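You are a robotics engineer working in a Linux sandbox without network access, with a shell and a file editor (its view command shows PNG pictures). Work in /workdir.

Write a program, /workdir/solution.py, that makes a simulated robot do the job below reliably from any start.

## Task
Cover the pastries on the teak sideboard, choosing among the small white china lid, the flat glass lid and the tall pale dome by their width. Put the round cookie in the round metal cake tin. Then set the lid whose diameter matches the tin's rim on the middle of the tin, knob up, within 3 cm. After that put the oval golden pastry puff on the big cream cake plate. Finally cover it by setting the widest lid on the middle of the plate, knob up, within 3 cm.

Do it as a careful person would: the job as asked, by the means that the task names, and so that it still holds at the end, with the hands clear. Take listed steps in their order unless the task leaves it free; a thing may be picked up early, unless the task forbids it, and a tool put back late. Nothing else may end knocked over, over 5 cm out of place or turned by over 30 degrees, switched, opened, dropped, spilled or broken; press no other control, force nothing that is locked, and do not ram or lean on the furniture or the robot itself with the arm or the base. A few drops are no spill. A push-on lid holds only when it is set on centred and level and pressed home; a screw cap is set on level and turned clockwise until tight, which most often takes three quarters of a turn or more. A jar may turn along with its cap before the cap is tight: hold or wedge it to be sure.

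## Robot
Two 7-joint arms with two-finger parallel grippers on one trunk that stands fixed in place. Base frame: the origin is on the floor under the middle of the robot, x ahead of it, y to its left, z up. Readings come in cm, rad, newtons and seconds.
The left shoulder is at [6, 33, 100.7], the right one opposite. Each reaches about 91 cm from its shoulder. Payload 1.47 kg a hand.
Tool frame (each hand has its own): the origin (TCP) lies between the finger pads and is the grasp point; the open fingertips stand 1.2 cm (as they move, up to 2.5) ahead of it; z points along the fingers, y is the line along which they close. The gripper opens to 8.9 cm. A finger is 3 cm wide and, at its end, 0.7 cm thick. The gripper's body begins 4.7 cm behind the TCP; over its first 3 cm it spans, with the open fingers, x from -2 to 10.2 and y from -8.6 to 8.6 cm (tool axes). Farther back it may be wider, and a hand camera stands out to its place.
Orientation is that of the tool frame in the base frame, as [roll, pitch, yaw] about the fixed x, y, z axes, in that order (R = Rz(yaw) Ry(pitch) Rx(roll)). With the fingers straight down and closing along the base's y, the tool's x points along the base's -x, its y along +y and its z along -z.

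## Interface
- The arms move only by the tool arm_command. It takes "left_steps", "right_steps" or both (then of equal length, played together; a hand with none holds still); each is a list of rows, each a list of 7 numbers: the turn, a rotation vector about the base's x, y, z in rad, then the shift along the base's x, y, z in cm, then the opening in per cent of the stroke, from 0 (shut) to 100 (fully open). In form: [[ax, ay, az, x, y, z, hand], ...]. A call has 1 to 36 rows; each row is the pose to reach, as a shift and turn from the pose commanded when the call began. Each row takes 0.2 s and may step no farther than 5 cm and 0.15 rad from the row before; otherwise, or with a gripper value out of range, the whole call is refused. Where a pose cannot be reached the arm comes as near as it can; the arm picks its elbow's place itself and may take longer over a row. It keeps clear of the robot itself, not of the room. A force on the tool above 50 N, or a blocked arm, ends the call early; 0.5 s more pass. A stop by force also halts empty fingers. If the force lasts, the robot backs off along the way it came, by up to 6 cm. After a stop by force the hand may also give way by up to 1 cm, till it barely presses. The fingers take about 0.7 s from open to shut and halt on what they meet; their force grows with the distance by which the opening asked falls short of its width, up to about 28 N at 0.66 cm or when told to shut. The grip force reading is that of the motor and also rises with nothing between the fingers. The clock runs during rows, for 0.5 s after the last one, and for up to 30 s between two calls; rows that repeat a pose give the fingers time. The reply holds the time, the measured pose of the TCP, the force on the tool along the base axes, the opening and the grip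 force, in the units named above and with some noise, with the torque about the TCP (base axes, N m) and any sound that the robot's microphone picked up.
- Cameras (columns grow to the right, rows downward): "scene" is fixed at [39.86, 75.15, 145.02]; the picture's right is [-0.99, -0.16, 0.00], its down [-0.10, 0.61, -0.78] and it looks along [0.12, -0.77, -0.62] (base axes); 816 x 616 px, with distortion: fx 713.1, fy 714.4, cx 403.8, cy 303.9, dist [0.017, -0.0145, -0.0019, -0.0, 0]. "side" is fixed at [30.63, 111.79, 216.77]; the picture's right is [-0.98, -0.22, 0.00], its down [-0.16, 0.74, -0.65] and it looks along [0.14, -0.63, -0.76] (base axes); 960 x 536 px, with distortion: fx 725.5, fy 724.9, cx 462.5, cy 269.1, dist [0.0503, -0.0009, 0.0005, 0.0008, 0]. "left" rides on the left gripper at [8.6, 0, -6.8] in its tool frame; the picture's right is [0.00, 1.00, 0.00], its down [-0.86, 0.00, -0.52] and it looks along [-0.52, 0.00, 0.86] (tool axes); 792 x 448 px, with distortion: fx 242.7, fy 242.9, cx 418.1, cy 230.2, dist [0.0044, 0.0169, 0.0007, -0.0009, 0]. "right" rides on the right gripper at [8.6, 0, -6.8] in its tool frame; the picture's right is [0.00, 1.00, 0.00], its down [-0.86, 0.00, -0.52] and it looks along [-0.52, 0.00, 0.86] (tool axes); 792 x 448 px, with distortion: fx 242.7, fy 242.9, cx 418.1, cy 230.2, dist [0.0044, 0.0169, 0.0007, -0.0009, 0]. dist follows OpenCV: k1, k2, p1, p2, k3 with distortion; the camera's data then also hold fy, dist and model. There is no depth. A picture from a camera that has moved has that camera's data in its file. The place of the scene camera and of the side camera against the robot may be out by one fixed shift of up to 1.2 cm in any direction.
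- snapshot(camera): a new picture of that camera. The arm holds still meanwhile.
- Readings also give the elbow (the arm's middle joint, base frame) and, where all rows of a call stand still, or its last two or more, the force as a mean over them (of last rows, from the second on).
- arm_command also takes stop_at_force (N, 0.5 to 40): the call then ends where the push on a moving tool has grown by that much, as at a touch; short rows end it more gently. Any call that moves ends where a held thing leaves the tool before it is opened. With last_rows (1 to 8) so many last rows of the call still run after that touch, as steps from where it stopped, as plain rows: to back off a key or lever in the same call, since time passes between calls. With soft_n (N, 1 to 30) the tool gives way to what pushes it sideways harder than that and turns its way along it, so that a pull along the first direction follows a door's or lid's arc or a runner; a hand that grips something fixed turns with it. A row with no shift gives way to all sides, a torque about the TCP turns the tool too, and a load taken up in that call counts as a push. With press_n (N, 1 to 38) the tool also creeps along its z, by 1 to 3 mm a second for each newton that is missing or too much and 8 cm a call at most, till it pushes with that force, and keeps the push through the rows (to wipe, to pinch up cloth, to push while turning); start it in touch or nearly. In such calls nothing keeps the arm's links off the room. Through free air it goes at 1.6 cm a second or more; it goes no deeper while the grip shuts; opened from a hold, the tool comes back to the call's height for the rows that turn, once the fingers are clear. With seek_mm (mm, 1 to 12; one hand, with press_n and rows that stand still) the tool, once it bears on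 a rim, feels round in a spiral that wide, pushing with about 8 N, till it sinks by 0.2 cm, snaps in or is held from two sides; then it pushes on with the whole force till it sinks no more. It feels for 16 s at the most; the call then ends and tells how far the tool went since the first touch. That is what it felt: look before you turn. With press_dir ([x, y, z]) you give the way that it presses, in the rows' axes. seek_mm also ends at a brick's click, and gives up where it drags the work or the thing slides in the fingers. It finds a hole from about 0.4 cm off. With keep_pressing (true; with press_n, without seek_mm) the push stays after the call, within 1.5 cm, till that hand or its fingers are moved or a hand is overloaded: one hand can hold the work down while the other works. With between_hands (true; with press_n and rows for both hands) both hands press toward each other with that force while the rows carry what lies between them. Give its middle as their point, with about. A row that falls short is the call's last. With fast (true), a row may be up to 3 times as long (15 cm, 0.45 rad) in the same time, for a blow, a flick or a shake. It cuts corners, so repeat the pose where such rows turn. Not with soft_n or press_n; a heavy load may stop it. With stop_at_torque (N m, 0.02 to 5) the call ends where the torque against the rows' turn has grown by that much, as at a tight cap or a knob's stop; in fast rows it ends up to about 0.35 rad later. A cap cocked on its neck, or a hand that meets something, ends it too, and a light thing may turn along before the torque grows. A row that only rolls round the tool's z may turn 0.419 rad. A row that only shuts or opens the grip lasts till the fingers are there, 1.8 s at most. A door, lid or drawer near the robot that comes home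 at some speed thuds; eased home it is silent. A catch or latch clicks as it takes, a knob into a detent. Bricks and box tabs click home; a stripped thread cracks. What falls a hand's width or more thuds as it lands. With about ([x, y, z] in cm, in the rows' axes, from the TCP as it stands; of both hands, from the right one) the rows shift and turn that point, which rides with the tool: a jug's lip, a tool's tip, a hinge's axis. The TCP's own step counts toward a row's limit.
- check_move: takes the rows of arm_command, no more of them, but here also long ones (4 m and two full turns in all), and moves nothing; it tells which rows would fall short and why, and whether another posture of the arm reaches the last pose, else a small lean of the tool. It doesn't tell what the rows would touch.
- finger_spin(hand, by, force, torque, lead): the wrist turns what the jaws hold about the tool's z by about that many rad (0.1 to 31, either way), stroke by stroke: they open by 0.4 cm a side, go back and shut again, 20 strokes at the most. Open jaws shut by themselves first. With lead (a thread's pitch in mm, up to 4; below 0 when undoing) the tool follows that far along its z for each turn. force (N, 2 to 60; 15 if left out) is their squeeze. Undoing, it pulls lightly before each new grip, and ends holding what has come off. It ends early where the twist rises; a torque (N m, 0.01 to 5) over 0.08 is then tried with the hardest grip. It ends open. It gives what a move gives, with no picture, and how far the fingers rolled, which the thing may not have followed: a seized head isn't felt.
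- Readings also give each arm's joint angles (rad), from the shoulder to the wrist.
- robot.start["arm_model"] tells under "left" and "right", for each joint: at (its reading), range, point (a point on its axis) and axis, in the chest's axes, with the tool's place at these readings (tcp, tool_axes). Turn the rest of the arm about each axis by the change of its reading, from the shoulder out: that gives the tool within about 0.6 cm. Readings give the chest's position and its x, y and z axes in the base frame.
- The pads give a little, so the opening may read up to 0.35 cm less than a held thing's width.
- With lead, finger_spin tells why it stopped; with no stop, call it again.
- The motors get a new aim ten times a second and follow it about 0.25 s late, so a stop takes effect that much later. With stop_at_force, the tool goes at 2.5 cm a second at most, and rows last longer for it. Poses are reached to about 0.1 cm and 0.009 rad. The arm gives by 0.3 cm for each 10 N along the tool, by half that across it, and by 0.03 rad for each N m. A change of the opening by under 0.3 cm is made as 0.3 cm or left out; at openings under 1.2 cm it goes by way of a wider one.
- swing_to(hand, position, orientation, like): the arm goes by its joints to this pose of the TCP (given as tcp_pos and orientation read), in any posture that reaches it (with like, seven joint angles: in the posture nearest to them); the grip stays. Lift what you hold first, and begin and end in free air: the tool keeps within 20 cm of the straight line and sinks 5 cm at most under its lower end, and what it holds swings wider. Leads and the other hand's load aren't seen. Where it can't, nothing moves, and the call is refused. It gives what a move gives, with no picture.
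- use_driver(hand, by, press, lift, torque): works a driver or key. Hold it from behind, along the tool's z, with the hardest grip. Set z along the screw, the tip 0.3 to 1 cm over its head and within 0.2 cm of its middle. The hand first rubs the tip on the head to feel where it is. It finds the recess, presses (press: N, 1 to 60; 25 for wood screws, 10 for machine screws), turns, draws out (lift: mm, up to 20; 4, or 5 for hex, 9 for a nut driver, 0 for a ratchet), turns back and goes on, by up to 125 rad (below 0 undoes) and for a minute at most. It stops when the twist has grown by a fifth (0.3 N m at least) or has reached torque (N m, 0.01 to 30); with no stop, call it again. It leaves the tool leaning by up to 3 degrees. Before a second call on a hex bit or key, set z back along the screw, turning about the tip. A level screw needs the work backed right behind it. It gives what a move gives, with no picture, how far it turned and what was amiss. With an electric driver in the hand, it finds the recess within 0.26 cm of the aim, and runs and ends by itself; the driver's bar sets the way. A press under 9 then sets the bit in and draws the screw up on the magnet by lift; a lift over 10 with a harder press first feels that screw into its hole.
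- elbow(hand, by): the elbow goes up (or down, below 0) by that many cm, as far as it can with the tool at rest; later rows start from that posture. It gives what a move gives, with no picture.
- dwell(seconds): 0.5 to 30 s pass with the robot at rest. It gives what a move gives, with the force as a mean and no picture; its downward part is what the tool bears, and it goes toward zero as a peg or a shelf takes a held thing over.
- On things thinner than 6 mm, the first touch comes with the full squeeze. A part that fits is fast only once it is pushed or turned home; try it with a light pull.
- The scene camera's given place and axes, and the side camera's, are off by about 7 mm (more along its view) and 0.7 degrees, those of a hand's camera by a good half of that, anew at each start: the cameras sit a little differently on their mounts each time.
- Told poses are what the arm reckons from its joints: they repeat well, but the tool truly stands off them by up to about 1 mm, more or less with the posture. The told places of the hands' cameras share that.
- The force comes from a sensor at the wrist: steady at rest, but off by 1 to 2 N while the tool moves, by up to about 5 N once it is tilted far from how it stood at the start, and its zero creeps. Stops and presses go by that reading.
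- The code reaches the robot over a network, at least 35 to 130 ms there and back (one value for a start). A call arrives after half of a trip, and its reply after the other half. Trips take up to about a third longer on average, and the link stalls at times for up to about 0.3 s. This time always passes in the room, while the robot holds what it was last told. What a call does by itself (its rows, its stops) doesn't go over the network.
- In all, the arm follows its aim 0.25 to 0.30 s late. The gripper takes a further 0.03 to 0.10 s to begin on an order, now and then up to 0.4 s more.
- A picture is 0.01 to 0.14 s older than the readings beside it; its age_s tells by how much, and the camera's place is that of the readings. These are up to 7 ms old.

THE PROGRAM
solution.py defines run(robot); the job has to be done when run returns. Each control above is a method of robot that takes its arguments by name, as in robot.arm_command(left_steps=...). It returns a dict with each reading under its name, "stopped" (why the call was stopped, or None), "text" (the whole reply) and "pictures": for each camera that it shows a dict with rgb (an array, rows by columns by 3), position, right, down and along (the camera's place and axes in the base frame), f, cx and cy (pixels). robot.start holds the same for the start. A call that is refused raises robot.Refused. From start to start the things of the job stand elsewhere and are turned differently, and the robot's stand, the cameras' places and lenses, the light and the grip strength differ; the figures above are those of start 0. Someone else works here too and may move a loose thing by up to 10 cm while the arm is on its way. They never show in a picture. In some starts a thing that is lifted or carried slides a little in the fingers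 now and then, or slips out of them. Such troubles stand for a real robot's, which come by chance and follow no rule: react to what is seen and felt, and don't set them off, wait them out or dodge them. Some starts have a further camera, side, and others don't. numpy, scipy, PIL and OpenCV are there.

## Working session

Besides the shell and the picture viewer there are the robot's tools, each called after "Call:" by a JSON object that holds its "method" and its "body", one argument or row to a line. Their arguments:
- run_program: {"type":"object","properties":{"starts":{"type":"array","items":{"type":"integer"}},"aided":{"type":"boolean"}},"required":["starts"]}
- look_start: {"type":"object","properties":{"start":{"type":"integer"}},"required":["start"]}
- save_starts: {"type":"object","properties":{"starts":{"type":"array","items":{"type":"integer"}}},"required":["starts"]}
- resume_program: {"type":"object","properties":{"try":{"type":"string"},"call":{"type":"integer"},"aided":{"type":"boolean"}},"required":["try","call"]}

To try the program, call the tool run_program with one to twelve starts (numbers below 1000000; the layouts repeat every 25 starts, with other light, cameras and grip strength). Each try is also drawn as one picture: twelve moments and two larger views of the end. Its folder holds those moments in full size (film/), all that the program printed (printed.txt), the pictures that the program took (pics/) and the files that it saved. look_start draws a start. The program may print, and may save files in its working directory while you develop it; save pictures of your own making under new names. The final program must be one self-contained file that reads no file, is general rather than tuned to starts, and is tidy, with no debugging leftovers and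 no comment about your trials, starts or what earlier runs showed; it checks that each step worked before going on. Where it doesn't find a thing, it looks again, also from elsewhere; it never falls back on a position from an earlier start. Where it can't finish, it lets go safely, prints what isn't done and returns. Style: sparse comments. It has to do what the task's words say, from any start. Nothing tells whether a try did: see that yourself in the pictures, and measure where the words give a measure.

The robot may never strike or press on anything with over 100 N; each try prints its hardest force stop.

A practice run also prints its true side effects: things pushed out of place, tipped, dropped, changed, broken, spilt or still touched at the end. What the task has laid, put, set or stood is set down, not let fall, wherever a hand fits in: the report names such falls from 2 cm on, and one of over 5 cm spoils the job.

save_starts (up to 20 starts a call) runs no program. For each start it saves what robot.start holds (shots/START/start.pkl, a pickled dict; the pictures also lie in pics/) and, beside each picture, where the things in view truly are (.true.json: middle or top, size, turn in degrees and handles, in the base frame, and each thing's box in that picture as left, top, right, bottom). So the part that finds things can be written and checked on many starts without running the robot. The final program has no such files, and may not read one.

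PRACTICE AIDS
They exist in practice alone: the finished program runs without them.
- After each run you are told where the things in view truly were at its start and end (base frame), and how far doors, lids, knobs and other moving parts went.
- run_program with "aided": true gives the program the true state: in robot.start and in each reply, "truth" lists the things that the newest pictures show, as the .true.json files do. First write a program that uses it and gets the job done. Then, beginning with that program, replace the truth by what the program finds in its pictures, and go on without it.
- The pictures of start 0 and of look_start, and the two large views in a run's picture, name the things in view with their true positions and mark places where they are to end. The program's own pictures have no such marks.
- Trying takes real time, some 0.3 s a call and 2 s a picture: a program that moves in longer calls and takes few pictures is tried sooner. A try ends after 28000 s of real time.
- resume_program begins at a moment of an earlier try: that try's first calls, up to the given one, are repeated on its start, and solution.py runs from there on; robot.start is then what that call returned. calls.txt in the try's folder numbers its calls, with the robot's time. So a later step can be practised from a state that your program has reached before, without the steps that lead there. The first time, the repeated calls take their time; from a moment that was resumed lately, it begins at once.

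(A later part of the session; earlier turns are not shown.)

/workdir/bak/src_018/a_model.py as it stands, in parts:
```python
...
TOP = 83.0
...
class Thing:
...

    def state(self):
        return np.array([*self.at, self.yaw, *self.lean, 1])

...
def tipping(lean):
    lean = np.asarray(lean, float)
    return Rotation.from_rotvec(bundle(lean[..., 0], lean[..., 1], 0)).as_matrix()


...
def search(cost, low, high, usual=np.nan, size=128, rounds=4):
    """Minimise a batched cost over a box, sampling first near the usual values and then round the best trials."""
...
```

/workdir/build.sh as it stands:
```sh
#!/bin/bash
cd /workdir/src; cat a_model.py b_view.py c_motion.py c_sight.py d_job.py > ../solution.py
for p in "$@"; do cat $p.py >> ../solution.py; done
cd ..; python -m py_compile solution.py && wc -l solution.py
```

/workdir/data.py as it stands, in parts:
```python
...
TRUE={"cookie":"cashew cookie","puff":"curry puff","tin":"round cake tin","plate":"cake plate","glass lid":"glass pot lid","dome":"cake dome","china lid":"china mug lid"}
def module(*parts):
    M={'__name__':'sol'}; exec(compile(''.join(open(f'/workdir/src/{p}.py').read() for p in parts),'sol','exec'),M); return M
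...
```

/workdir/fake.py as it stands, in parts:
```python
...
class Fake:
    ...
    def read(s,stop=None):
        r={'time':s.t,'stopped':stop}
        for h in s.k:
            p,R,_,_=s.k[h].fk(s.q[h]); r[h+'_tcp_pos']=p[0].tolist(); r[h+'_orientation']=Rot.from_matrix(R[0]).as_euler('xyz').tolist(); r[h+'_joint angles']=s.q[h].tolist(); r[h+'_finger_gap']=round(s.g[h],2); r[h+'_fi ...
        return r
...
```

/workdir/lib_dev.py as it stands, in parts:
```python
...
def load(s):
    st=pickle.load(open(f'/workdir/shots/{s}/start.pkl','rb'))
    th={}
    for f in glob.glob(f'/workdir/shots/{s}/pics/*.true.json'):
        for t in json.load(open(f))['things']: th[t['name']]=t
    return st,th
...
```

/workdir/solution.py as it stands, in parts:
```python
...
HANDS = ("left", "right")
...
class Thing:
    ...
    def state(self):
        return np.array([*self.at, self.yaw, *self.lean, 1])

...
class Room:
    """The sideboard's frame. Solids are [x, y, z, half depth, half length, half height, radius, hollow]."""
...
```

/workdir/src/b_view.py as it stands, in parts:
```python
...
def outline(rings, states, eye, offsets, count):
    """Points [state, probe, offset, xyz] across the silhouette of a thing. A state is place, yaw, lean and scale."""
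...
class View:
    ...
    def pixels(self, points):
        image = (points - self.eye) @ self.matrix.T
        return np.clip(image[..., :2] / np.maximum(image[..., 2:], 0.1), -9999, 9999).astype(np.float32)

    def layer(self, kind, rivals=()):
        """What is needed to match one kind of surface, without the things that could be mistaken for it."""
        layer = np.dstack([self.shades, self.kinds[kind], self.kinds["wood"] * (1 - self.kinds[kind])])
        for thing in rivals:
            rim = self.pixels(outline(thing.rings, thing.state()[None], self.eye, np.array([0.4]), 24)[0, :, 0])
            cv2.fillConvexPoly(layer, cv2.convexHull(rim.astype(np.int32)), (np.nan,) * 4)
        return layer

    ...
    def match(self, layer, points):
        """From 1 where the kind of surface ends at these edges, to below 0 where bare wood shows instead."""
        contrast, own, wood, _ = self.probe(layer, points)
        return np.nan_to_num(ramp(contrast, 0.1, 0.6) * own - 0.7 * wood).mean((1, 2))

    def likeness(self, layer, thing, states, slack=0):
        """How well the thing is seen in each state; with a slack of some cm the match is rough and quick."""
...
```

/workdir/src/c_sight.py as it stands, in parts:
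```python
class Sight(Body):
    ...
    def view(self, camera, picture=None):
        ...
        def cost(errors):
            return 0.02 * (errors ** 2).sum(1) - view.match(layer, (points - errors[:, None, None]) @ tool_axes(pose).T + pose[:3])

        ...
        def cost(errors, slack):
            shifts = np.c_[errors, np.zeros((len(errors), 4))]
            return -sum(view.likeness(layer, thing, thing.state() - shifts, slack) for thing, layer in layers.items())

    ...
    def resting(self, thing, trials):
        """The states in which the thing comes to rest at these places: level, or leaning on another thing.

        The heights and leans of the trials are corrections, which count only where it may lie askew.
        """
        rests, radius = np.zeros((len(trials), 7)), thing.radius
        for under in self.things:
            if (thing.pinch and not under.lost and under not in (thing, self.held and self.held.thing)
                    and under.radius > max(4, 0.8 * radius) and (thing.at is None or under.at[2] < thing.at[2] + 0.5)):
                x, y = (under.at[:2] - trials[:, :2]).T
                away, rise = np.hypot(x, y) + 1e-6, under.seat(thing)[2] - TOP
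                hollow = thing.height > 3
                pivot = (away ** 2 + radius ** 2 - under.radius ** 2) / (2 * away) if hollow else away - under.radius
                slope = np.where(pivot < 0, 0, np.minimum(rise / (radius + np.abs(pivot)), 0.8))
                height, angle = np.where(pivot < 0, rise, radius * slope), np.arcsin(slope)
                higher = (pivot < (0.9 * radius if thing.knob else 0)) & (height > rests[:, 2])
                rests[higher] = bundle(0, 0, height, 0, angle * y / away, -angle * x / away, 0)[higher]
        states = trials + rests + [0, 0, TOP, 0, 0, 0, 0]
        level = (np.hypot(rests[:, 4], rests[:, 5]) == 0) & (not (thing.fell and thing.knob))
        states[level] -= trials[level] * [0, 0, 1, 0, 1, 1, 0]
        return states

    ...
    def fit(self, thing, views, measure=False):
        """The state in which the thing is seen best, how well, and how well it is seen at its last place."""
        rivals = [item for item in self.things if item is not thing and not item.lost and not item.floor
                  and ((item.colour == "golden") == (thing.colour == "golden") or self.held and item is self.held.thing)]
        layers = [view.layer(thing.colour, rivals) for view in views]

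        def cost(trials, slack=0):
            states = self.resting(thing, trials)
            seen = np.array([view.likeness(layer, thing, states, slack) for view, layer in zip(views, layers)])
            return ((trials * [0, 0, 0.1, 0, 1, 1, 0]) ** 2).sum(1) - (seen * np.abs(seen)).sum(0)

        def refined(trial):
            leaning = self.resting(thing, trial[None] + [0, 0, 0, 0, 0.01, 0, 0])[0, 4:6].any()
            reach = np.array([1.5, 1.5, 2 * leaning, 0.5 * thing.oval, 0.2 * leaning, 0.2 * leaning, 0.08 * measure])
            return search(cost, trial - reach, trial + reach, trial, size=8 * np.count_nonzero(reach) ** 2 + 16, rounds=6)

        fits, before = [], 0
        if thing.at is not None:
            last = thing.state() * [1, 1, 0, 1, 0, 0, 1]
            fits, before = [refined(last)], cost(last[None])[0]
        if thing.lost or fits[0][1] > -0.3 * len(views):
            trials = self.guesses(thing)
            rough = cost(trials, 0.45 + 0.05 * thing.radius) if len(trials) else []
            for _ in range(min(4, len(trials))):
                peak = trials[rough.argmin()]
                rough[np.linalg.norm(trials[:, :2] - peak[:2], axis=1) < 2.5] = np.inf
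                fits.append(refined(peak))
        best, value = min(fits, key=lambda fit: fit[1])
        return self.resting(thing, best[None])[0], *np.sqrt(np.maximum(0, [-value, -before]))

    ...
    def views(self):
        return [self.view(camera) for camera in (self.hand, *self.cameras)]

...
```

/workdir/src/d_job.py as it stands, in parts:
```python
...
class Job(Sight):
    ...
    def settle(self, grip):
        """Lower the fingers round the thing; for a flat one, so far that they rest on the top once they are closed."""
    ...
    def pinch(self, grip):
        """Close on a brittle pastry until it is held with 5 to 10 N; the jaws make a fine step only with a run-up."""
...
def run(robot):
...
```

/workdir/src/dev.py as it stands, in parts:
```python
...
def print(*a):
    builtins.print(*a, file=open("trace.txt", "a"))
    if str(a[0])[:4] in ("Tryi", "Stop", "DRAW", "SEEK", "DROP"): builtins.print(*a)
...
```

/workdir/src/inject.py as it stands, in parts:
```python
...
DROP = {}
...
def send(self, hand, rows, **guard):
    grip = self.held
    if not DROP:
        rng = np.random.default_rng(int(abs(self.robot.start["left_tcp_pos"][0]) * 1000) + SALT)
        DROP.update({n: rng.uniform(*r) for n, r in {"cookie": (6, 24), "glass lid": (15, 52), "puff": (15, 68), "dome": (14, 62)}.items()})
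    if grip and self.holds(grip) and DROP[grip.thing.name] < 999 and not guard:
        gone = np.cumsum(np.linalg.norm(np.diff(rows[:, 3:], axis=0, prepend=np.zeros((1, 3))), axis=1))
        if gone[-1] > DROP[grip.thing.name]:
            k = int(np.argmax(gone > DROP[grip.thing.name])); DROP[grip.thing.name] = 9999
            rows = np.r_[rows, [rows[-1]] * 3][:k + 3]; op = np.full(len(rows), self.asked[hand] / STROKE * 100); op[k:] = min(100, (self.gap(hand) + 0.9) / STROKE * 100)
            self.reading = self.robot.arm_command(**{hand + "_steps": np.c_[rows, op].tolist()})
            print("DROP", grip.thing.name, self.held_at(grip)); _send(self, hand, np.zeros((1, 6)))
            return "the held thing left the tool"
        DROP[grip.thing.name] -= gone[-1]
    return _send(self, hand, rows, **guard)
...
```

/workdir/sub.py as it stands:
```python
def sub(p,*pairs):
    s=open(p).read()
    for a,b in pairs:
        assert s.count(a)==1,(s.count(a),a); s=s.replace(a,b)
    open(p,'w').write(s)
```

View /workdir/m.png

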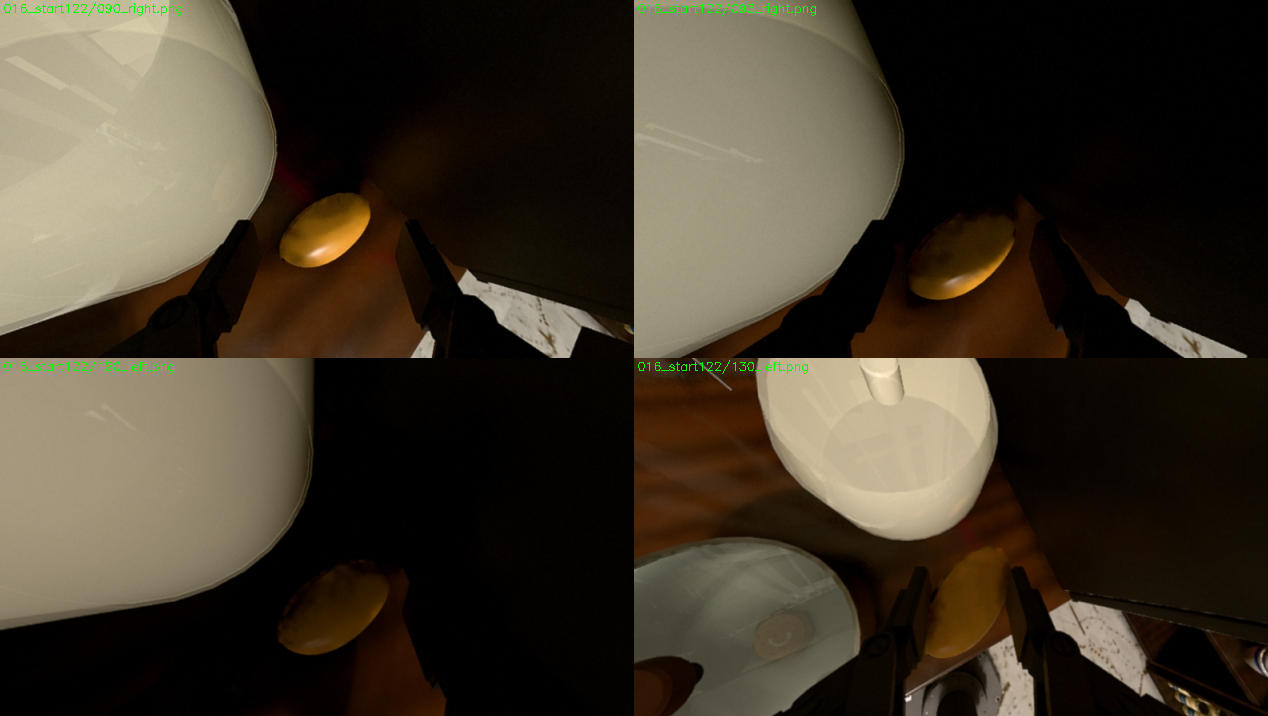

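```bash
cd /workdir; ls runs/018_start0/pics/*.png | xargs -n1 basename | tr '\n' ' '; ls runs/018_start0 runs/018_start0/film; tail -3 runs/018_start0/calls.txt; grep -n -E "^(16[4-9]|17[0-3])" runs/018_start0/calls.txt | cut -c1-150
```

```text
000_left.png 000_right.png 000_scene.png 000_side.png 006_left.png 008_left.png 011_left.png 016_left.png 022_left.png 023_scene.png 024_side.png 030_left.png 031_scene.png 032_side.png 036_right.png 039_right.png 043_right.png 049_right.png 050_scene.png 051_side.png 053_right.png 054_scene.png 055_side.png 061_right.png 062_scene.png 063_side.png 065_right.png 068_right.png 070_right.png 075_right.png 076_scene.png 077_side.png 083_right.png 084_scene.png 085_side.png 087_right.png 088_right.png 090_scene.png 091_side.png 093_right.png 096_right.png 098_right.png 103_right.png 104_scene.png 105_side.png 107_right.png 108_scene.png 109_side.png 116_right.png 117_scene.png 118_side.png 122_left.png 124_left.png 126_left.png 133_left.png 134_scene.png 135_side.png 140_left.png 141_scene.png 142_side.png 146_left.png 148_left.png 150_left.png 160_left.png 161_scene.png 162_side.png 164_left.png 165_scene.png 166_side.png 171_left.png 172_scene.png 173_side.png 175_left.png 177_left.png 179_left.png 184_left.png 185_scene.png 186_side.png 191_left.png 192_scene.png 193_side.png 195_left.png 196_left.png 197_scene.png 198_side.png 200_left.png 201_left.png 202_scene.png 203_side.png 205_left.png 207_left.png 209_left.png 210_scene.png 211_side.png 213_left.png 214_left.png 215_scene.png 216_side.png 218_left.png 219_left.png 220_scene.png 221_side.png 223_left.png 224_left.png 225_scene.png 226_side.png 228_left.png 229_left.png 230_scene.png 231_side.png 233_left.png 234_left.png 235_scene.png 236_side.png 238_left.png 239_left.png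 240_scene.png 241_side.png 243_left.png 244_left.png 245_scene.png 246_side.png runs/018_start0:
calls.txt
film
film.png
pics
printed.txt
solution.py
trace.txt
views.pkl

runs/018_start0/film:
00_0s.png
01_28s.png
02_54s.png
03_73s.png
04_100s.png
05_120s.png
06_154s.png
07_186s.png
08_230s.png
09_257s.png
10_280s.png
11_284s.png
222 284.0 s snapshot
223 284.2 s snapshot
224 284.3 s snapshot
164:164 224.1 s snapshot
165:165 226.4 s arm_command
166:166 227.6 s arm_command
167:167 228.8 s arm_command
168:168 229.9 s arm_command
169:169 230.0 s snapshot
170:170 230.1 s snapshot
171:171 230.3 s snapshot
172:172 235.7 s arm_command
173:173 235.8 s snapshot
```

```bash
cd /workdir; cat > rp.py <<'EOF'
"""Rebuild the program's state at logged pictures of a run."""
import glob,os,pickle,types,numpy as np,cv2,time
from data import module,TRUE
from lib_dev import load
np.set_printoptions(precision=2,suppress=True,linewidth=200)
M=module('a_model','b_view','c_motion','c_sight','d_job'); globals().update({k:v for k,v in M.items() if k[0]!='_'})
st0=load(0)[0]
def log(run):
    d='/workdir/runs/'+run; L=pickle.load(open(d+'/views.pkl','rb')); F=sorted(glob.glob(d+'/pics/*.png'),key=lambda f:int(os.path.basename(f).split('_')[0]))
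    F=[f for f in F if not os.path.basename(f).startswith('000')]; k=0
    for l in L:
        if l['start']: l['file']=f"{d}/pics/000_{l['cam']}.png"
        else: l['file']=F[k]; k+=1; assert l['cam'] in l['file']
    return L
def picture(l): return dict(l['pic'],rgb=cv2.imread(l['file'])[:,:,::-1].copy())
def at(L,ns,side=True):
    S=Job(types.SimpleNamespace(start=dict(st0,pictures={l['cam']:picture(l) for l in L if l['start']})))
    G=[l for l in L if l['n'] in ns and not l['start']]; l=G[-1]; S.reading=l['reading']; S.errors=l['errors']; S.trust=dict.fromkeys(HANDS,1); S.room=Room(*l['room'])
    for t in S.things:
        s,lost=l['known'][t.name]
        if s is not False: t.settle(s)
        t.lost=lost
    S.by={t.name:t for t in S.things}; S.held=l['held'] and types.SimpleNamespace(thing=S.by[l['held']]); S.truth=l['truth']
    return S,[S.view(l['cam'],picture(l)) for l in G if side or l['cam']!='side'],G
def draw(l,view,thing,state,col=(0,255,0),im=None):
    im=cv2.imread(l['file']) if im is None else im
    for rings in ([thing.rings]+([[(0,thing.knob[0],thing.pinch[2])]] if thing.knob else [])):
        cv2.polylines(im,[view.pixels(outline(rings,state[None],view.eye,np.array([0.]),48)[0,:,0]).astype(np.int32)],True,col,1)
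    return im
def mont(ims,cols,sc=1,out='m.png'):
    ims=[cv2.resize(i,None,fx=sc,fy=sc,interpolation=cv2.INTER_AREA) for i in ims]; H=max(i.shape[0] for i in ims); W=max(i.shape[1] for i in ims)
    o=np.zeros((-(-len(ims)//cols)*H,cols*W,3),np.uint8)
    for k,i in enumerate(ims): o[k//cols*H:k//cols*H+i.shape[0],k%cols*W:k%cols*W+i.shape[1]]=i
    cv2.imwrite('/workdir/'+out,o)
EOF
cat > /tmp/t.py <<'EOF'
from rp import *
L=log('018_start0'); S,V,G=at(L,[169,170,171]); d=S.by['dome']; d.fell=True
print(S.truth['cake dome'],S.truth['glass pot lid']['centre'],d.at,d.lost)
print(S.fit(d,V))
S.by['glass lid'].floor=1e-6
s=S.fit(d,V); print(s)
for v in V: print(v.likeness(v.layer('pale'),d,s[0][None]))
mont([draw(l,v,d,s[0]) for l,v in zip(G,V)],2,.75)
EOF
PYTHONPATH=. python /tmp/t.py
```

```text
Traceback (most recent call last):
  File "/tmp/t.py", line 1, in <module>
    from rp import *
  File "/workdir/rp.py", line 2, in <module>
    import glob,os,pickle,types,numpy as np,cv2,time
ModuleNotFoundError: No module named 'cv2'
```

View /workdir/m.png

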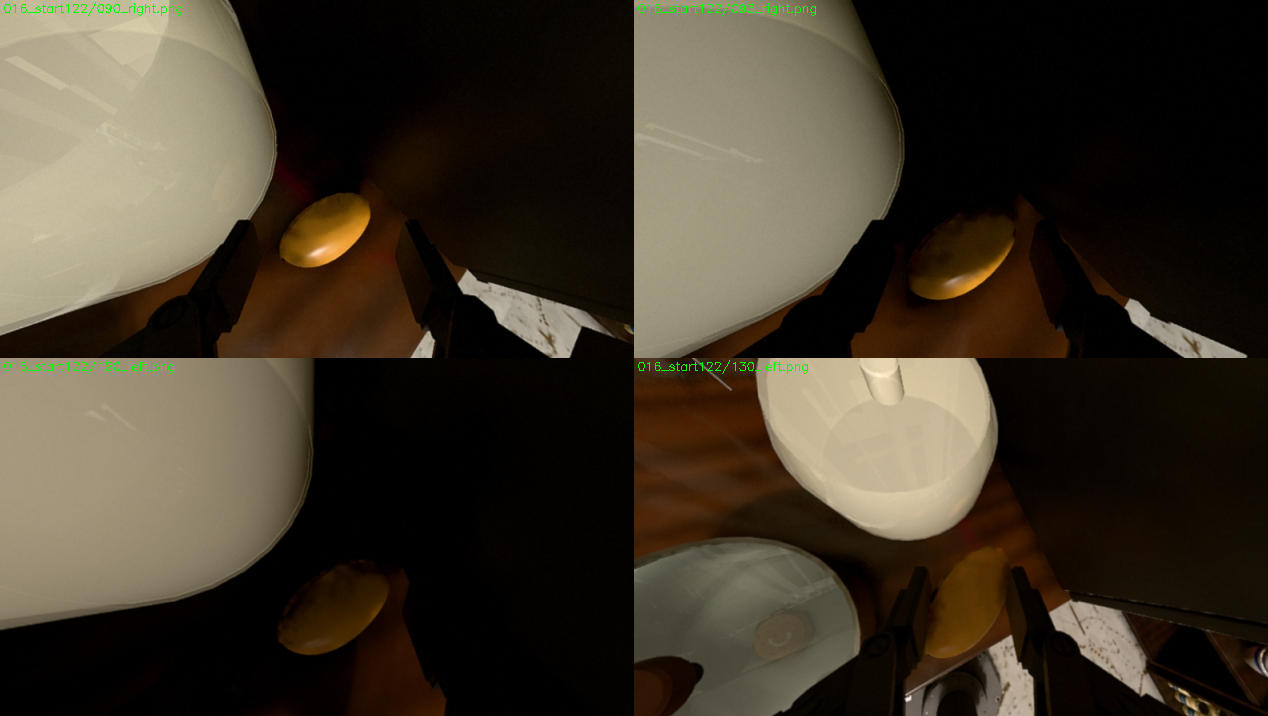

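```bash
cd /workdir; rm -f m.png; python - < /tmp/t.py
```

```text
{'name': 'cake dome', 'centre': [59.6, -1.0, 92.4], 'size': [19.8, 20.8, 13.1], 'yaw': -86.0, 'tilt': 16, 'foot_top_z': [82.5, 102.3]} [58.9, 0.3, 91.2] [66.88  0.94 94.79] True
(array([59.54, 27.52, 84.95,  0.  ,  0.  ,  0.06,  1.  ]), np.float64(0.6070549605536233), np.float64(0.0))
(array([59.54, 27.52, 84.95,  0.  ,  0.  ,  0.06,  1.  ]), np.float64(0.6070549605536233), np.float64(0.0))
[0.01]
[0.16]
[0.59]
```

View /workdir/m.png

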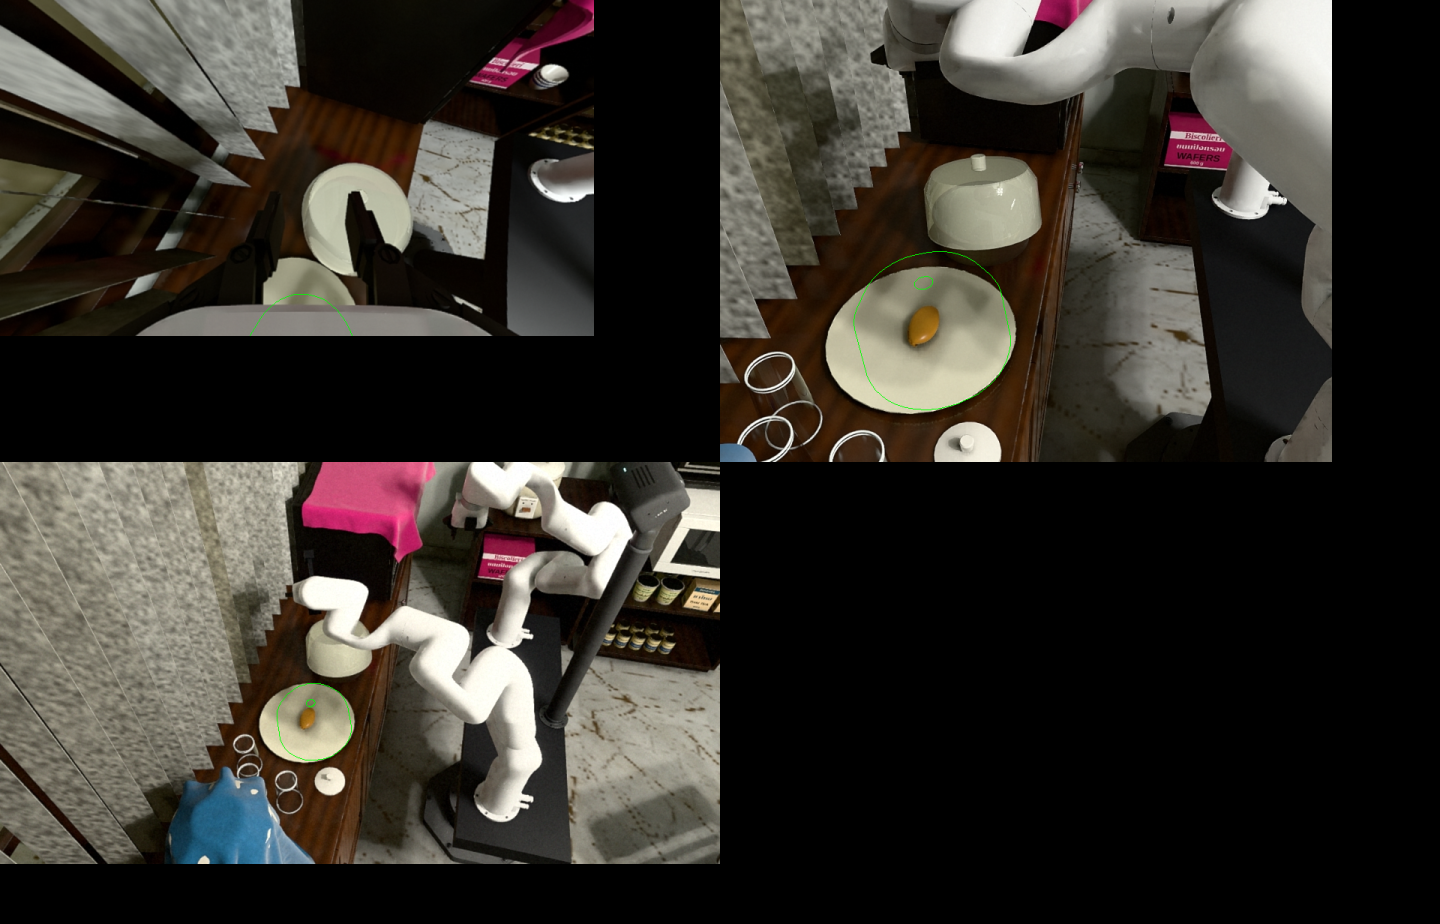

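```bash
cd /workdir; python - <<'EOF'
from sub import sub
sub('src/c_sight.py',
("""        level = (np.hypot(rests[:, 4], rests[:, 5]) == 0) & (not (thing.fell and thing.knob))
        states[level] -= trials[level] * [0, 0, 1, 0, 1, 1, 0]
""","""        level = (np.hypot(rests[:, 4], rests[:, 5]) == 0) & (not thing.tumbled())
        states[level] -= trials[level] * [0, 0, 1, 0, 1, 1, 0]
        states[:, 2] = np.maximum(states[:, 2], TOP + radius * np.sin(np.hypot(states[:, 4], states[:, 5])))
"""),
("""        rivals = [item for item in self.things if item is not thing and not item.lost and not item.floor
                  and ((item.colour == "golden") == (thing.colour == "golden") or self.held and item is self.held.thing)]
""","""        alike = [thing.colour] if thing.colour == "golden" or thing.tumbled() else ["grey", "pale"]
        rivals = [item for item in self.things if item is not thing and not item.lost and not item.floor
                  and (item.colour in alike or self.held and item is self.held.thing)]
"""),
("""            fits, before = [refined(last)], cost(last[None])[0]
""","""            fits, before = [refined(last)], cost(last[None])[0]
            if thing.tumbled():
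                reach = np.array([10, 10, 1, 0, 0.4, 0.4, 0])
                fits.append(refined(search(lambda trials: cost(trials, 0.7), last - reach, last + reach, size=768)[0]))
"""))
sub('src/a_model.py',("""    def state(self):""","""    def tumbled(self):
        \"\"\"Whether it is a lid that may lie anyhow.\"\"\"
        return bool(self.fell and self.knob)

    def state(self):"""))
EOF
cat > /tmp/t.py <<'EOF'
from rp import *
L=log('018_start0'); ims=[]
for side in (1,0):
    S,V,G=at(L,[169,170,171],side); d=S.by['dome']; d.fell=True
    t0=time.time(); s=S.fit(d,V); print(s,time.time()-t0, 'centre',s[0][:3]+tipping(s[0][4:6])@[0,0,6.55],np.degrees(np.hypot(*s[0][4:6])),[v.likeness(v.layer('pale'),d,s[0][None]) for v in V])
    ims+=[draw(l,v,d,s[0]) for l,v in zip(G,V)][:2]
mont(ims,2,.75)
EOF
python - < /tmp/t.py
```

```text
(array([58.7 ,  0.6 , 86.04, -0.02,  0.28,  0.1 ,  1.  ]), np.float64(0.9921243365531854), np.float64(0.0)) 2.119267225265503 centre [59.37 -1.21 92.29] 17.138755322948434 [array([0.73], dtype=float32), array([0.65], dtype=float32), array([0.34], dtype=float32)]
(array([58.64,  0.58, 86.01, -0.02,  0.28,  0.11,  1.  ]), np.float64(0.9272686007501428), np.float64(0.0)) 1.4183709621429443 centre [59.33 -1.21 92.28] 17.014124031885885 [array([0.73], dtype=float32), array([0.65], dtype=float32)]
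```

```bash
cd /workdir; python - <<'EOF'
from sub import sub
sub('src/c_sight.py',
("""            fits, before = [refined(last)], cost(last[None])[0]
            if thing.tumbled():
                reach = np.array([10, 10, 1, 0, 0.4, 0.4, 0])
                fits.append(refined(search(lambda trials: cost(trials, 0.7), last - reach, last + reach, size=768)[0]))
""","""            last[4:6] = 0 if thing.lost else thing.lean - self.resting(thing, last[None])[0, 4:6]
            fits, before = [refined(last)], cost(last[None])[0]
            if thing.lost and thing.tumbled():
                reach = np.array([10, 10, 1, 0, 0.4, 0.4, 0])
                fits.append(refined(search(lambda trials: cost(trials, 0.7), last - reach, last + reach, size=768)[0]))
"""))
EOF
cat > /tmp/t.py <<'EOF'
from rp import *
import re
for run in ['018_start0','018_start22','018_start5','018_start13','014_start46','016_start104','016_start122']:
    if not os.path.exists(f'runs/{run}/views.pkl'): continue
    L=log(run); T=open(f'runs/{run}/trace.txt').read().splitlines(); fell=None
    for line in T:
        m=re.match('Trying again: the (glass lid|dome) slipped',line)
        if m: fell=m[1]; k=0; prev=None
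        m=re.match(r'   FIT (glass lid|dome) v(\d) #(\d+)',line)
        if m and m[1]==fell and k<4 and (run!='018_start0' or fell!='dome' or k<1):
            k+=1; n=int(m[3]); S,V,G=at(L,range(n-int(m[2])+1,n+1)); d=S.by[fell]; d.fell=True
            if prev is not None: d.settle(prev)
            t0=time.time(); s=S.fit(d,V); prev=s[0]; t=S.truth[TRUE[fell]]
            print(run,fell,n,f'{s[1]:.2f} {s[2]:.2f}',s[0][:3],f"err {np.linalg.norm(s[0][:3]+tipping(s[0][4:6])@[0,0,t['size'][2]/2]-t['centre']):.1f} tilt {np.degrees(np.hypot(*s[0][4:6])):.0f}/{t['tilt']} {time.time()-t0:.1f}s | old",line[line.index('#')+4:line.index('(was')],line[line.index('err'):-8])
EOF
python - < /tmp/t.py
```

```text
018_start0 glass lid 72 1.06 0.00 [66.42 15.16 86.59] err 0.4 tilt 18/17 1.9s | old 1.06  err 0.4 tilt 17
018_start0 glass lid 74 0.50 0.33 [66.53 15.11 86.72] err 0.3 tilt 21/17 0.5s | old 0.51  err 1.1 tilt 17
018_start0 glass lid 77 0.96 0.82 [66.54 15.1  86.43] err 0.3 tilt 19/17 0.3s | old 0.95  err 0.3 tilt 17
018_start0 glass lid 79 0.50 0.39 [66.91 15.79 86.01] err 0.5 tilt 12/17 0.6s | old 0.50  err 0.5 tilt 17
018_start0 dome 171 0.99 0.00 [58.7   0.6  86.04] err 0.3 tilt 17/16 1.5s | old  0.61  err 28.5 tilt 16
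018_start22 glass lid 72 1.09 0.00 [60.93  2.47 89.22] err 0.2 tilt 0/0 1.3s | old 1.04  err 0.2 tilt 0
018_start22 glass lid 74 0.77 0.72 [60.99  2.53 89.04] err 0.1 tilt 1/0 0.1s | old 0.77  err 0.1 tilt 0
018_start22 glass lid 76 0.74 0.73 [61.02  2.55 89.05] err 0.1 tilt 1/0 0.1s | old 0.74  err 0.1 tilt 0
018_start22 glass lid 78 0.70 0.63 [60.96  2.5  89.01] err 0.1 tilt 1/0 0.1s | old 0.70  err 0.1 tilt 0
018_start22 dome 211 0.94 0.00 [62.17 -5.08 87.44] err 0.7 tilt 25/32 1.4s | old  0.81  err 1.1 tilt 32
018_start22 dome 213 0.86 0.62 [61.96 -4.94 88.42] err 0.2 tilt 32/32 0.1s | old  0.80  err 0.5 tilt 32
018_start22 dome 216 1.03 0.96 [61.81 -4.88 88.59] err 0.3 tilt 33/32 0.3s | old  0.83  err 0.4 tilt 32
018_start22 dome 218 0.96 0.93 [61.93 -4.88 88.44] err 0.2 tilt 32/32 0.1s | old  0.77  err 0.4 tilt 32
018_start5 dome 163 0.97 0.00 [64.25 -2.06 86.7 ] err 0.2 tilt 18/23 2.4s | old  0.89  err 0.8 tilt 23
018_start5 dome 165 0.95 0.69 [64.3  -1.83 86.76] err 0.3 tilt 21/23 0.1s | old  0.87  err 0.4 tilt 23
018_start5 dome 167 0.86 0.82 [64.06 -1.95 86.73] err 0.3 tilt 21/23 0.1s | old  0.87  err 0.5 tilt 23
018_start5 dome 169 0.81 0.79 [64.12 -1.86 86.76] err 0.3 tilt 21/23 0.1s | old  0.81  err 0.3 tilt 23
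018_start13 glass lid 71 1.09 0.00 [55.36 -2.99 89.27] err 0.3 tilt 0/0 1.9s | old 0.94  err 0.2 tilt 0
018_start13 glass lid 73 0.79 0.76 [55.27 -2.99 89.42] err 0.4 tilt 1/0 0.1s | old 0.80  err 0.2 tilt 0
018_start13 glass lid 75 0.77 0.64 [55.36 -2.89 89.07] err 0.1 tilt 1/0 0.1s | old 0.76  err 0.1 tilt 0
018_start13 glass lid 77 0.69 0.61 [55.35 -2.89 89.06] err 0.1 tilt 1/0 0.1s | old 0.70  err 0.1 tilt 0
018_start13 dome 178 1.12 0.30 [57.18 17.72 84.47] err 0.3 tilt 1/3 2.0s | old  1.02  err 0.3 tilt 3
018_start13 dome 180 0.77 0.73 [57.12 17.44 84.39] err 0.2 tilt 3/3 0.1s | old  0.79  err 0.2 tilt 3
018_start13 dome 182 0.76 0.67 [57.31 17.23 84.16] err 0.1 tilt 3/3 0.1s | old  0.76  err 0.1 tilt 3
018_start13 dome 184 0.69 0.63 [57.44 17.15 84.19] err 0.1 tilt 3/3 0.1s | old  0.67  err 0.0 tilt 3
014_start46 dome 106 1.57 0.86 [ 64.56 -24.03  83.05] err 0.2 tilt 0/0 2.1s | old  1.54  err 0.2 tilt 0
014_start46 dome 108 1.03 1.02 [ 64.56 -24.03  83.17] err 0.3 tilt 1/0 0.1s | old  1.01  err 0.2 tilt 0
014_start46 dome 110 1.05 1.00 [ 64.62 -24.11  83.12] err 0.2 tilt 1/0 0.1s | old  1.03  err 0.1 tilt 0
014_start46 dome 112 0.88 0.88 [ 64.54 -24.13  83.04] err 0.2 tilt 0/0 0.1s | old  0.88  err 0.1 tilt 0
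016_start122 glass lid 47 1.23 0.00 [65.39 16.51 84.71] err 0.1 tilt 5/6 2.0s | old 1.07  err 0.6 tilt 6
016_start122 glass lid 49 0.67 0.35 [65.56 16.11 84.36] err 0.4 tilt 7/6 0.1s | old 0.50  err 0.6 tilt 6
016_start122 glass lid 51 0.68 0.62 [65.44 16.12 84.66] err 0.2 tilt 8/6 0.1s | old 0.43  err 0.6 tilt 6
016_start122 glass lid 53 0.62 0.49 [65.32 16.12 84.81] err 0.2 tilt 8/6 0.1s | old 0.37  err 0.6 tilt 6
```

```bash
cd /workdir; cat > mkdrop.py <<'EOF'
"""mkdrop.py start:cookie,lid,puff,dome ... (path lengths at which to let go; 0 = never)"""
import sys,re
from lib_dev import load
P={}
for a in sys.argv[1:]:
    n,d=a.split(':'); P[load(int(n))[0]['left_tcp_pos'][0]]=[float(x) or 9999 for x in d.split(',')]
s=open('src/inject.py').read()
s=re.sub(r"PLACES = .*\n","",s)+f"PLACES = {P}\n"
if 'PLACES.get' not in s: s=s.replace("    if grip and self.holds","        DROP.update(zip(list(DROP), PLACES.get(self.robot.start['left_tcp_pos'][0], [])))\n    if grip and self.holds",1)
open('src/inject.py','w').write(s)
EOF
python mkdrop.py 0:0,0,40,36 13:0,0,68,62 3:12,30,22,28 1:0,0,55,48; tail -18 src/inject.py | head -6 | cut -c1-150; tail -2 src/inject.py; ./build.sh dev aided_tail inject
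```

```text
    grip = self.held
    if not DROP:
        rng = np.random.default_rng(int(abs(self.robot.start["left_tcp_pos"][0]) * 1000) + SALT)
        DROP.update({n: rng.uniform(*r) for n, r in {"cookie": (6, 24), "glass lid": (15, 52), "puff": (15, 68), "dome": (14, 62)}.items()})
        DROP.update(zip(list(DROP), PLACES.get(self.robot.start['left_tcp_pos'][0], [])))
    if grip and self.holds(grip) and DROP[grip.thing.name] < 999 and not guard:
SALT = 0
PLACES = {37.38: [9999, 9999, 40.0, 36.0], 37.65: [9999, 9999, 68.0, 62.0], 36.12: [12.0, 30.0, 22.0, 28.0], 38.24: [9999, 9999, 55.0, 48.0]}
1236 solution.py
```

Call:
{"method": "run_program", "body": {
  "starts": [0,13,3,1],
  "aided": true
}}

```text
start 0: the program ran to its end; ended at 200 s after 98 calls; force stops 0; side effects: curry puff was dropped, not set down; curry puff was let fall 5 cm into its place; picture: runs/019_start0/film.png
truly, at the start (base frame, cm): cashew cookie middle [53.1, -13.7, 83.4], turned 81.0 degrees; round cake tin middle [59.0, 0.0, 86.0], turned -90.0 degrees; glass pot lid middle [79.0, 1.0, 85.2], turned -90.0 degrees; curry puff middle [50.3, -23.5, 84.3], turned -128.0 degrees; cake plate middle [63.0, 25.0, 83.9], turned -90.0 degrees; cake dome middle [72.7, -19.0, 89.5], turned -90.0 degrees; big black oven door middle [48.0, -57.4, 103.1], turned to 0.0 degrees (shut 0.0, open 88.0)
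truly, at the end (base frame, cm): cashew cookie middle [58.5, -0.3, 83.7], turned 85.0 degrees; round cake tin middle [59.8, 2.7, 86.0], turned -89.0 degrees; glass pot lid middle [58.8, -0.1, 91.2], turned -92.0 degrees; curry puff middle [59.3, 10.8, 90.3], turned -116.0 degrees; cake plate middle [63.0, 25.0, 83.9], turned -90.0 degrees; cake dome middle [72.7, -19.0, 89.5], turned -90.0 degrees; big black oven door middle [48.0, -57.4, 103.1], turned to 0.0 degrees (shut 0.0, open 88.0); china mug lid middle [52.0, 42.0, 84.5], turned -90.0 degrees; drinking glass middle [75.0, 42.0, 88.8], turned -90.0 degrees; pink towel middle [56.4, -61.0, 117.3], its own corners [[45.9, -28.8, 103.7], [47.0, -95.9, 104.9], [77.2, -93.2, 113.3], [77.1, -29.3, 113.0]], 69% lying open; drinking glass middle [61.0, 50.0, 88.8], turned -90.0 degrees; drinking glass middle [71.0, 50.0, 88.8], turned -90.0 degrees
truly, parts that move: big black oven door turns from 0 (shut) to 88 (open) degrees: 0 at the start, 0 to 0 on the way, 0 at the end; back blind slat turns from -2 (shut) to 70 (open) degrees: 0 at the start, 0 to 0 on the way, 0 at the end; back blind slat turns from -2 (shut) to 70 (open) degrees: 0 at the start, 0 to 0 on the way, 0 at the end; teak sideboard eighth door turns from 0 (shut) to 100 (open) degrees: 0 at the start, 0 to 0 on the way, 0 at the end
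DROP puff [60.53 13.81 90.94]
Trying again: the puff slipped out
DRAW puff [61.77  8.34 83.3 ] [73.77  7.32 83.3 ]
Trying again: the puff is out of reach
DRAW puff [58.3   8.23 83.3 ] [70.3   5.09 83.3 ]
Trying again: the puff is out of reach
DRAW puff [58.01  8.84 83.3 ] [52.35 10.98 83.3 ]
DRAW puff [60.2  7.  83.3] [72.2   5.23 83.3 ]
Trying again: the puff is out of reach
DRAW puff [60.18  7.   83.3 ] [72.18  5.28 83.3 ]
Trying again: the puff is out of reach
DRAW puff [60.18  7.01 83.3 ] [72.18  5.21 83.3 ]
Trying again: the puff is out of reach
DRAW puff [60.18  7.01 83.3 ] [72.18  5.21 83.3 ]
Trying again: the puff is out of reach
DRAW puff [60.18  7.   83.3 ] [72.18  5.28 83.3 ]
Trying again: the puff is out of reach
DRAW puff [60.18  7.   83.3 ] [72.18  5.28 83.3 ]
Trying again: the puff is out of reach
DRAW puff [60.18  7.   83.3 ] [72.18  5.28 83.3 ]
Trying again: the puff is out of reach
Stopped: the puff could not be brought to the plate. Not done: puff onto the plate; widest lid on the plate.

start 13: the program ran to its end; ended at 167 s after 113 calls; force stops 0; side effects: none; picture: runs/019_start13/film.png
truly, at the start (base frame, cm): cashew cookie middle [50.6, -20.6, 83.4], turned -103.0 degrees; round cake tin middle [54.0, -5.0, 86.0], turned -90.0 degrees; glass pot lid middle [74.0, -4.0, 85.2], turned -90.0 degrees; curry puff middle [46.6, -29.3, 84.3], turned 108.0 degrees; cake plate middle [58.0, 20.0, 83.9], turned -90.0 degrees; cake dome middle [67.7, -24.0, 89.5], turned -90.0 degrees; china mug lid middle [47.0, 37.0, 84.5], turned -90.0 degrees; drinking glass middle [56.0, 45.0, 88.8], turned -90.0 degrees
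truly, at the end (base frame, cm): cashew cookie middle [54.3, -5.0, 83.7], turned -104.0 degrees; round cake tin middle [54.0, -5.0, 86.0], turned -90.0 degrees; glass pot lid middle [54.1, -5.0, 91.2], turned -93.0 degrees; cake plate middle [58.0, 20.0, 83.9], turned -90.0 degrees; cake dome middle [58.1, 19.9, 90.5], turned -91.0 degrees; big black oven door middle [43.0, -62.4, 103.1], turned to 0.0 degrees (shut 0.0, open 88.0); pink towel middle [51.4, -66.0, 117.3], its own corners [[40.9, -33.8, 103.7], [42.0, -100.9, 104.9], [72.2, -98.2, 113.3], [72.1, -34.3, 113.0]], 69% lying open; back blind slat middle [82.0, -2.8, 145.5], turned to 0.0 degrees (shut -2.0, open 70.0); back blind slat middle [82.0, 4.9, 145.5], turned to 0.0 degrees (shut -2.0, open 70.0); back blind slat middle [82.0, -10.4, 145.5], turned to 0.0 degrees (shut -2.0, open 70.0)
truly, parts that move: big black oven door turns from 0 (shut) to 88 (open) degrees: 0 at the start, 0 to 0 on the way, 0 at the end; teak sideboard eighth door turns from 0 (shut) to 100 (open) degrees: 0 at the start, 0 to 0 on the way, 0 at the end; back blind slat turns from -2 (shut) to 70 (open) degrees: 0 at the start, 0 to 0 on the way, 0 at the end; back blind slat turns from -2 (shut) to 70 (open) degrees: 0 at the start, 0 to 0 on the way, 0 at the end; back blind slat turns from -2 (shut) to 70 (open) degrees: 0 at the start, 0 to 0 on the way, 0 at the end
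DROP dome [58.27 19.93 88.01]
Trying again: the dome slipped out

start 3: the program ran to its end; ended at 265 s after 186 calls; force stops 0; side effects: none; picture: runs/019_start3/film.png
truly, at the start (base frame, cm): cashew cookie middle [51.7, -8.1, 83.4], turned 16.0 degrees; round cake tin middle [60.0, 6.2, 86.0], turned -180.0 degrees; glass pot lid middle [79.0, 6.0, 85.2], turned -90.0 degrees; curry puff middle [49.7, -19.7, 84.3], turned 43.0 degrees; cake plate middle [63.0, 30.0, 83.9], turned -90.0 degrees; cake dome middle [72.7, -14.0, 89.5], turned -90.0 degrees; big black oven door middle [48.0, -52.3, 103.1], turned to 0.0 degrees (shut 0.0, open 88.0); china mug lid middle [52.0, 47.0, 84.5], turned -90.0 degrees
truly, at the end (base frame, cm): cashew cookie middle [60.2, 6.5, 83.7], turned 12.0 degrees; round cake tin middle [60.0, 6.2, 86.0], turned -180.0 degrees; glass pot lid middle [59.7, 6.7, 91.2], turned -81.0 degrees; cake plate middle [63.0, 30.0, 83.9], turned -90.0 degrees; cake dome middle [63.1, 30.2, 90.5], turned -80.0 degrees; big black oven door middle [48.0, -52.3, 103.1], turned to 0.0 degrees (shut 0.0, open 88.0); pink towel middle [56.4, -56.0, 117.3], its own corners [[46.3, -24.0, 103.6], [47.1, -90.9, 104.9], [77.2, -88.2, 113.3], [77.1, -24.3, 113.0]], 69% lying open; back blind slat middle [87.0, 7.2, 145.5], turned to 0.0 degrees (shut -2.0, open 70.0); back blind slat middle [87.0, 14.9, 145.5], turned to 0.0 degrees (shut -2.0, open 70.0)
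truly, parts that move: big black oven door turns from 0 (shut) to 88 (open) degrees: 0 at the start, 0 to 0 on the way, 0 at the end; back blind slat turns from -2 (shut) to 70 (open) degrees: 0 at the start, 0 to 0 on the way, 0 at the end; back blind slat turns from -2 (shut) to 70 (open) degrees: 0 at the start, 0 to 0 on the way, 0 at the end; back blind slat turns from -2 (shut) to 70 (open) degrees: 0 at the start, 0 to 0 on the way, 0 at the end; teak sideboard eighth door turns from 0 (shut) to 100 (open) degrees: 0 at the start, 0 to 0 on the way, 0 at the end; back blind slat turns from -2 (shut) to 70 (open) degrees: 0 at the start, 0 to 0 on the way, 0 at the end; back blind slat turns from -2 (shut) to 70 (open) degrees: 0 at the start, 0 to 0 on the way, 0 at the end; back blind slat turns from -2 (shut) to 70 (open) degrees: 0 at the start, 0 to 0 on the way, 0 at the end
DROP cookie [57.43  0.42 90.44]
Trying again: the cookie slipped out
DROP glass lid [65.79 15.33 90.37]
Trying again: the glass lid slipped out
DROP puff [55.6  -3.07 93.47]
Trying again: the puff slipped out
DROP dome [67.    6.17 94.87]
Trying again: the dome slipped out

start 1: the program ran to its end; ended at 189 s after 133 calls; force stops 0; side effects: none; picture: runs/019_start1/film.png
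truly, at the start (base frame, cm): cashew cookie middle [51.4, -22.0, 83.4], turned 22.0 degrees; round cake tin middle [54.0, -5.0, 86.0], turned -90.0 degrees; glass pot lid middle [74.0, -4.0, 85.2], turned -90.0 degrees; curry puff middle [44.8, -25.1, 84.3], turned -87.0 degrees; cake plate middle [58.0, 20.0, 83.9], turned -90.0 degrees; cake dome middle [67.7, -24.0, 89.5], turned -90.0 degrees; big black oven door middle [43.0, -62.4, 103.1], turned to 0.0 degrees (shut 0.0, open 88.0); china mug lid middle [47.0, 37.0, 84.5], turned -90.0 degrees; pink towel middle [51.4, -66.0, 117.3], its own corners [[41.0, -33.9, 103.6], [42.1, -100.9, 104.9], [72.2, -98.2, 113.3], [72.1, -34.3, 113.0]], 69% lying open
truly, at the end (base frame, cm): cashew cookie middle [54.2, -4.9, 83.7], turned 13.0 degrees; round cake tin middle [54.0, -5.0, 86.0], turned -90.0 degrees; glass pot lid middle [53.7, -5.2, 91.2], turned -88.0 degrees; cake plate middle [58.0, 20.0, 83.9], turned -90.0 degrees; cake dome middle [58.0, 20.2, 90.5], turned -85.0 degrees; big black oven door middle [43.0, -62.4, 103.1], turned to 0.0 degrees (shut 0.0, open 88.0); pink towel middle [51.4, -66.0, 117.3], its own corners [[41.0, -33.9, 103.6], [42.1, -100.9, 104.9], [72.2, -98.2, 113.3], [72.1, -34.3, 113.0]], 69% lying open; back blind slat middle [82.0, -2.8, 145.5], turned to 0.0 degrees (shut -2.0, open 70.0); back blind slat middle [82.0, 4.9, 145.5], turned to 0.0 degrees (shut -2.0, open 70.0)
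truly, parts that move: big black oven door turns from 0 (shut) to 88 (open) degrees: 0 at the start, 0 to 0 on the way, 0 at the end; back blind slat turns from -2 (shut) to 70 (open) degrees: 0 at the start, 0 to 0 on the way, 0 at the end; back blind slat turns from -2 (shut) to 70 (open) degrees: 0 at the start, 0 to 0 on the way, 0 at the end; back blind slat turns from -2 (shut) to 70 (open) degrees: 0 at the start, 0 to 0 on the way, 0 at the end; teak sideboard eighth door turns from 0 (shut) to 100 (open) degrees: 0 at the start, 0 to 0 on the way, 0 at the end; back blind slat turns from -2 (shut) to 70 (open) degrees: 0 at the start, 0 to 0 on the way, 0 at the end; back blind slat turns from -2 (shut) to 70 (open) degrees: 0 at the start, 0 to 0 on the way, 0 at the end; back blind slat turns from -2 (shut) to 70 (open) degrees: 0 at the start, 0 to 0 on the way, 0 at the end
DROP puff [58.19 20.17 86.16]
Trying again: the puff slipped out
DROP dome [59.1  12.89 92.34]
Trying again: the dome slipped out
```

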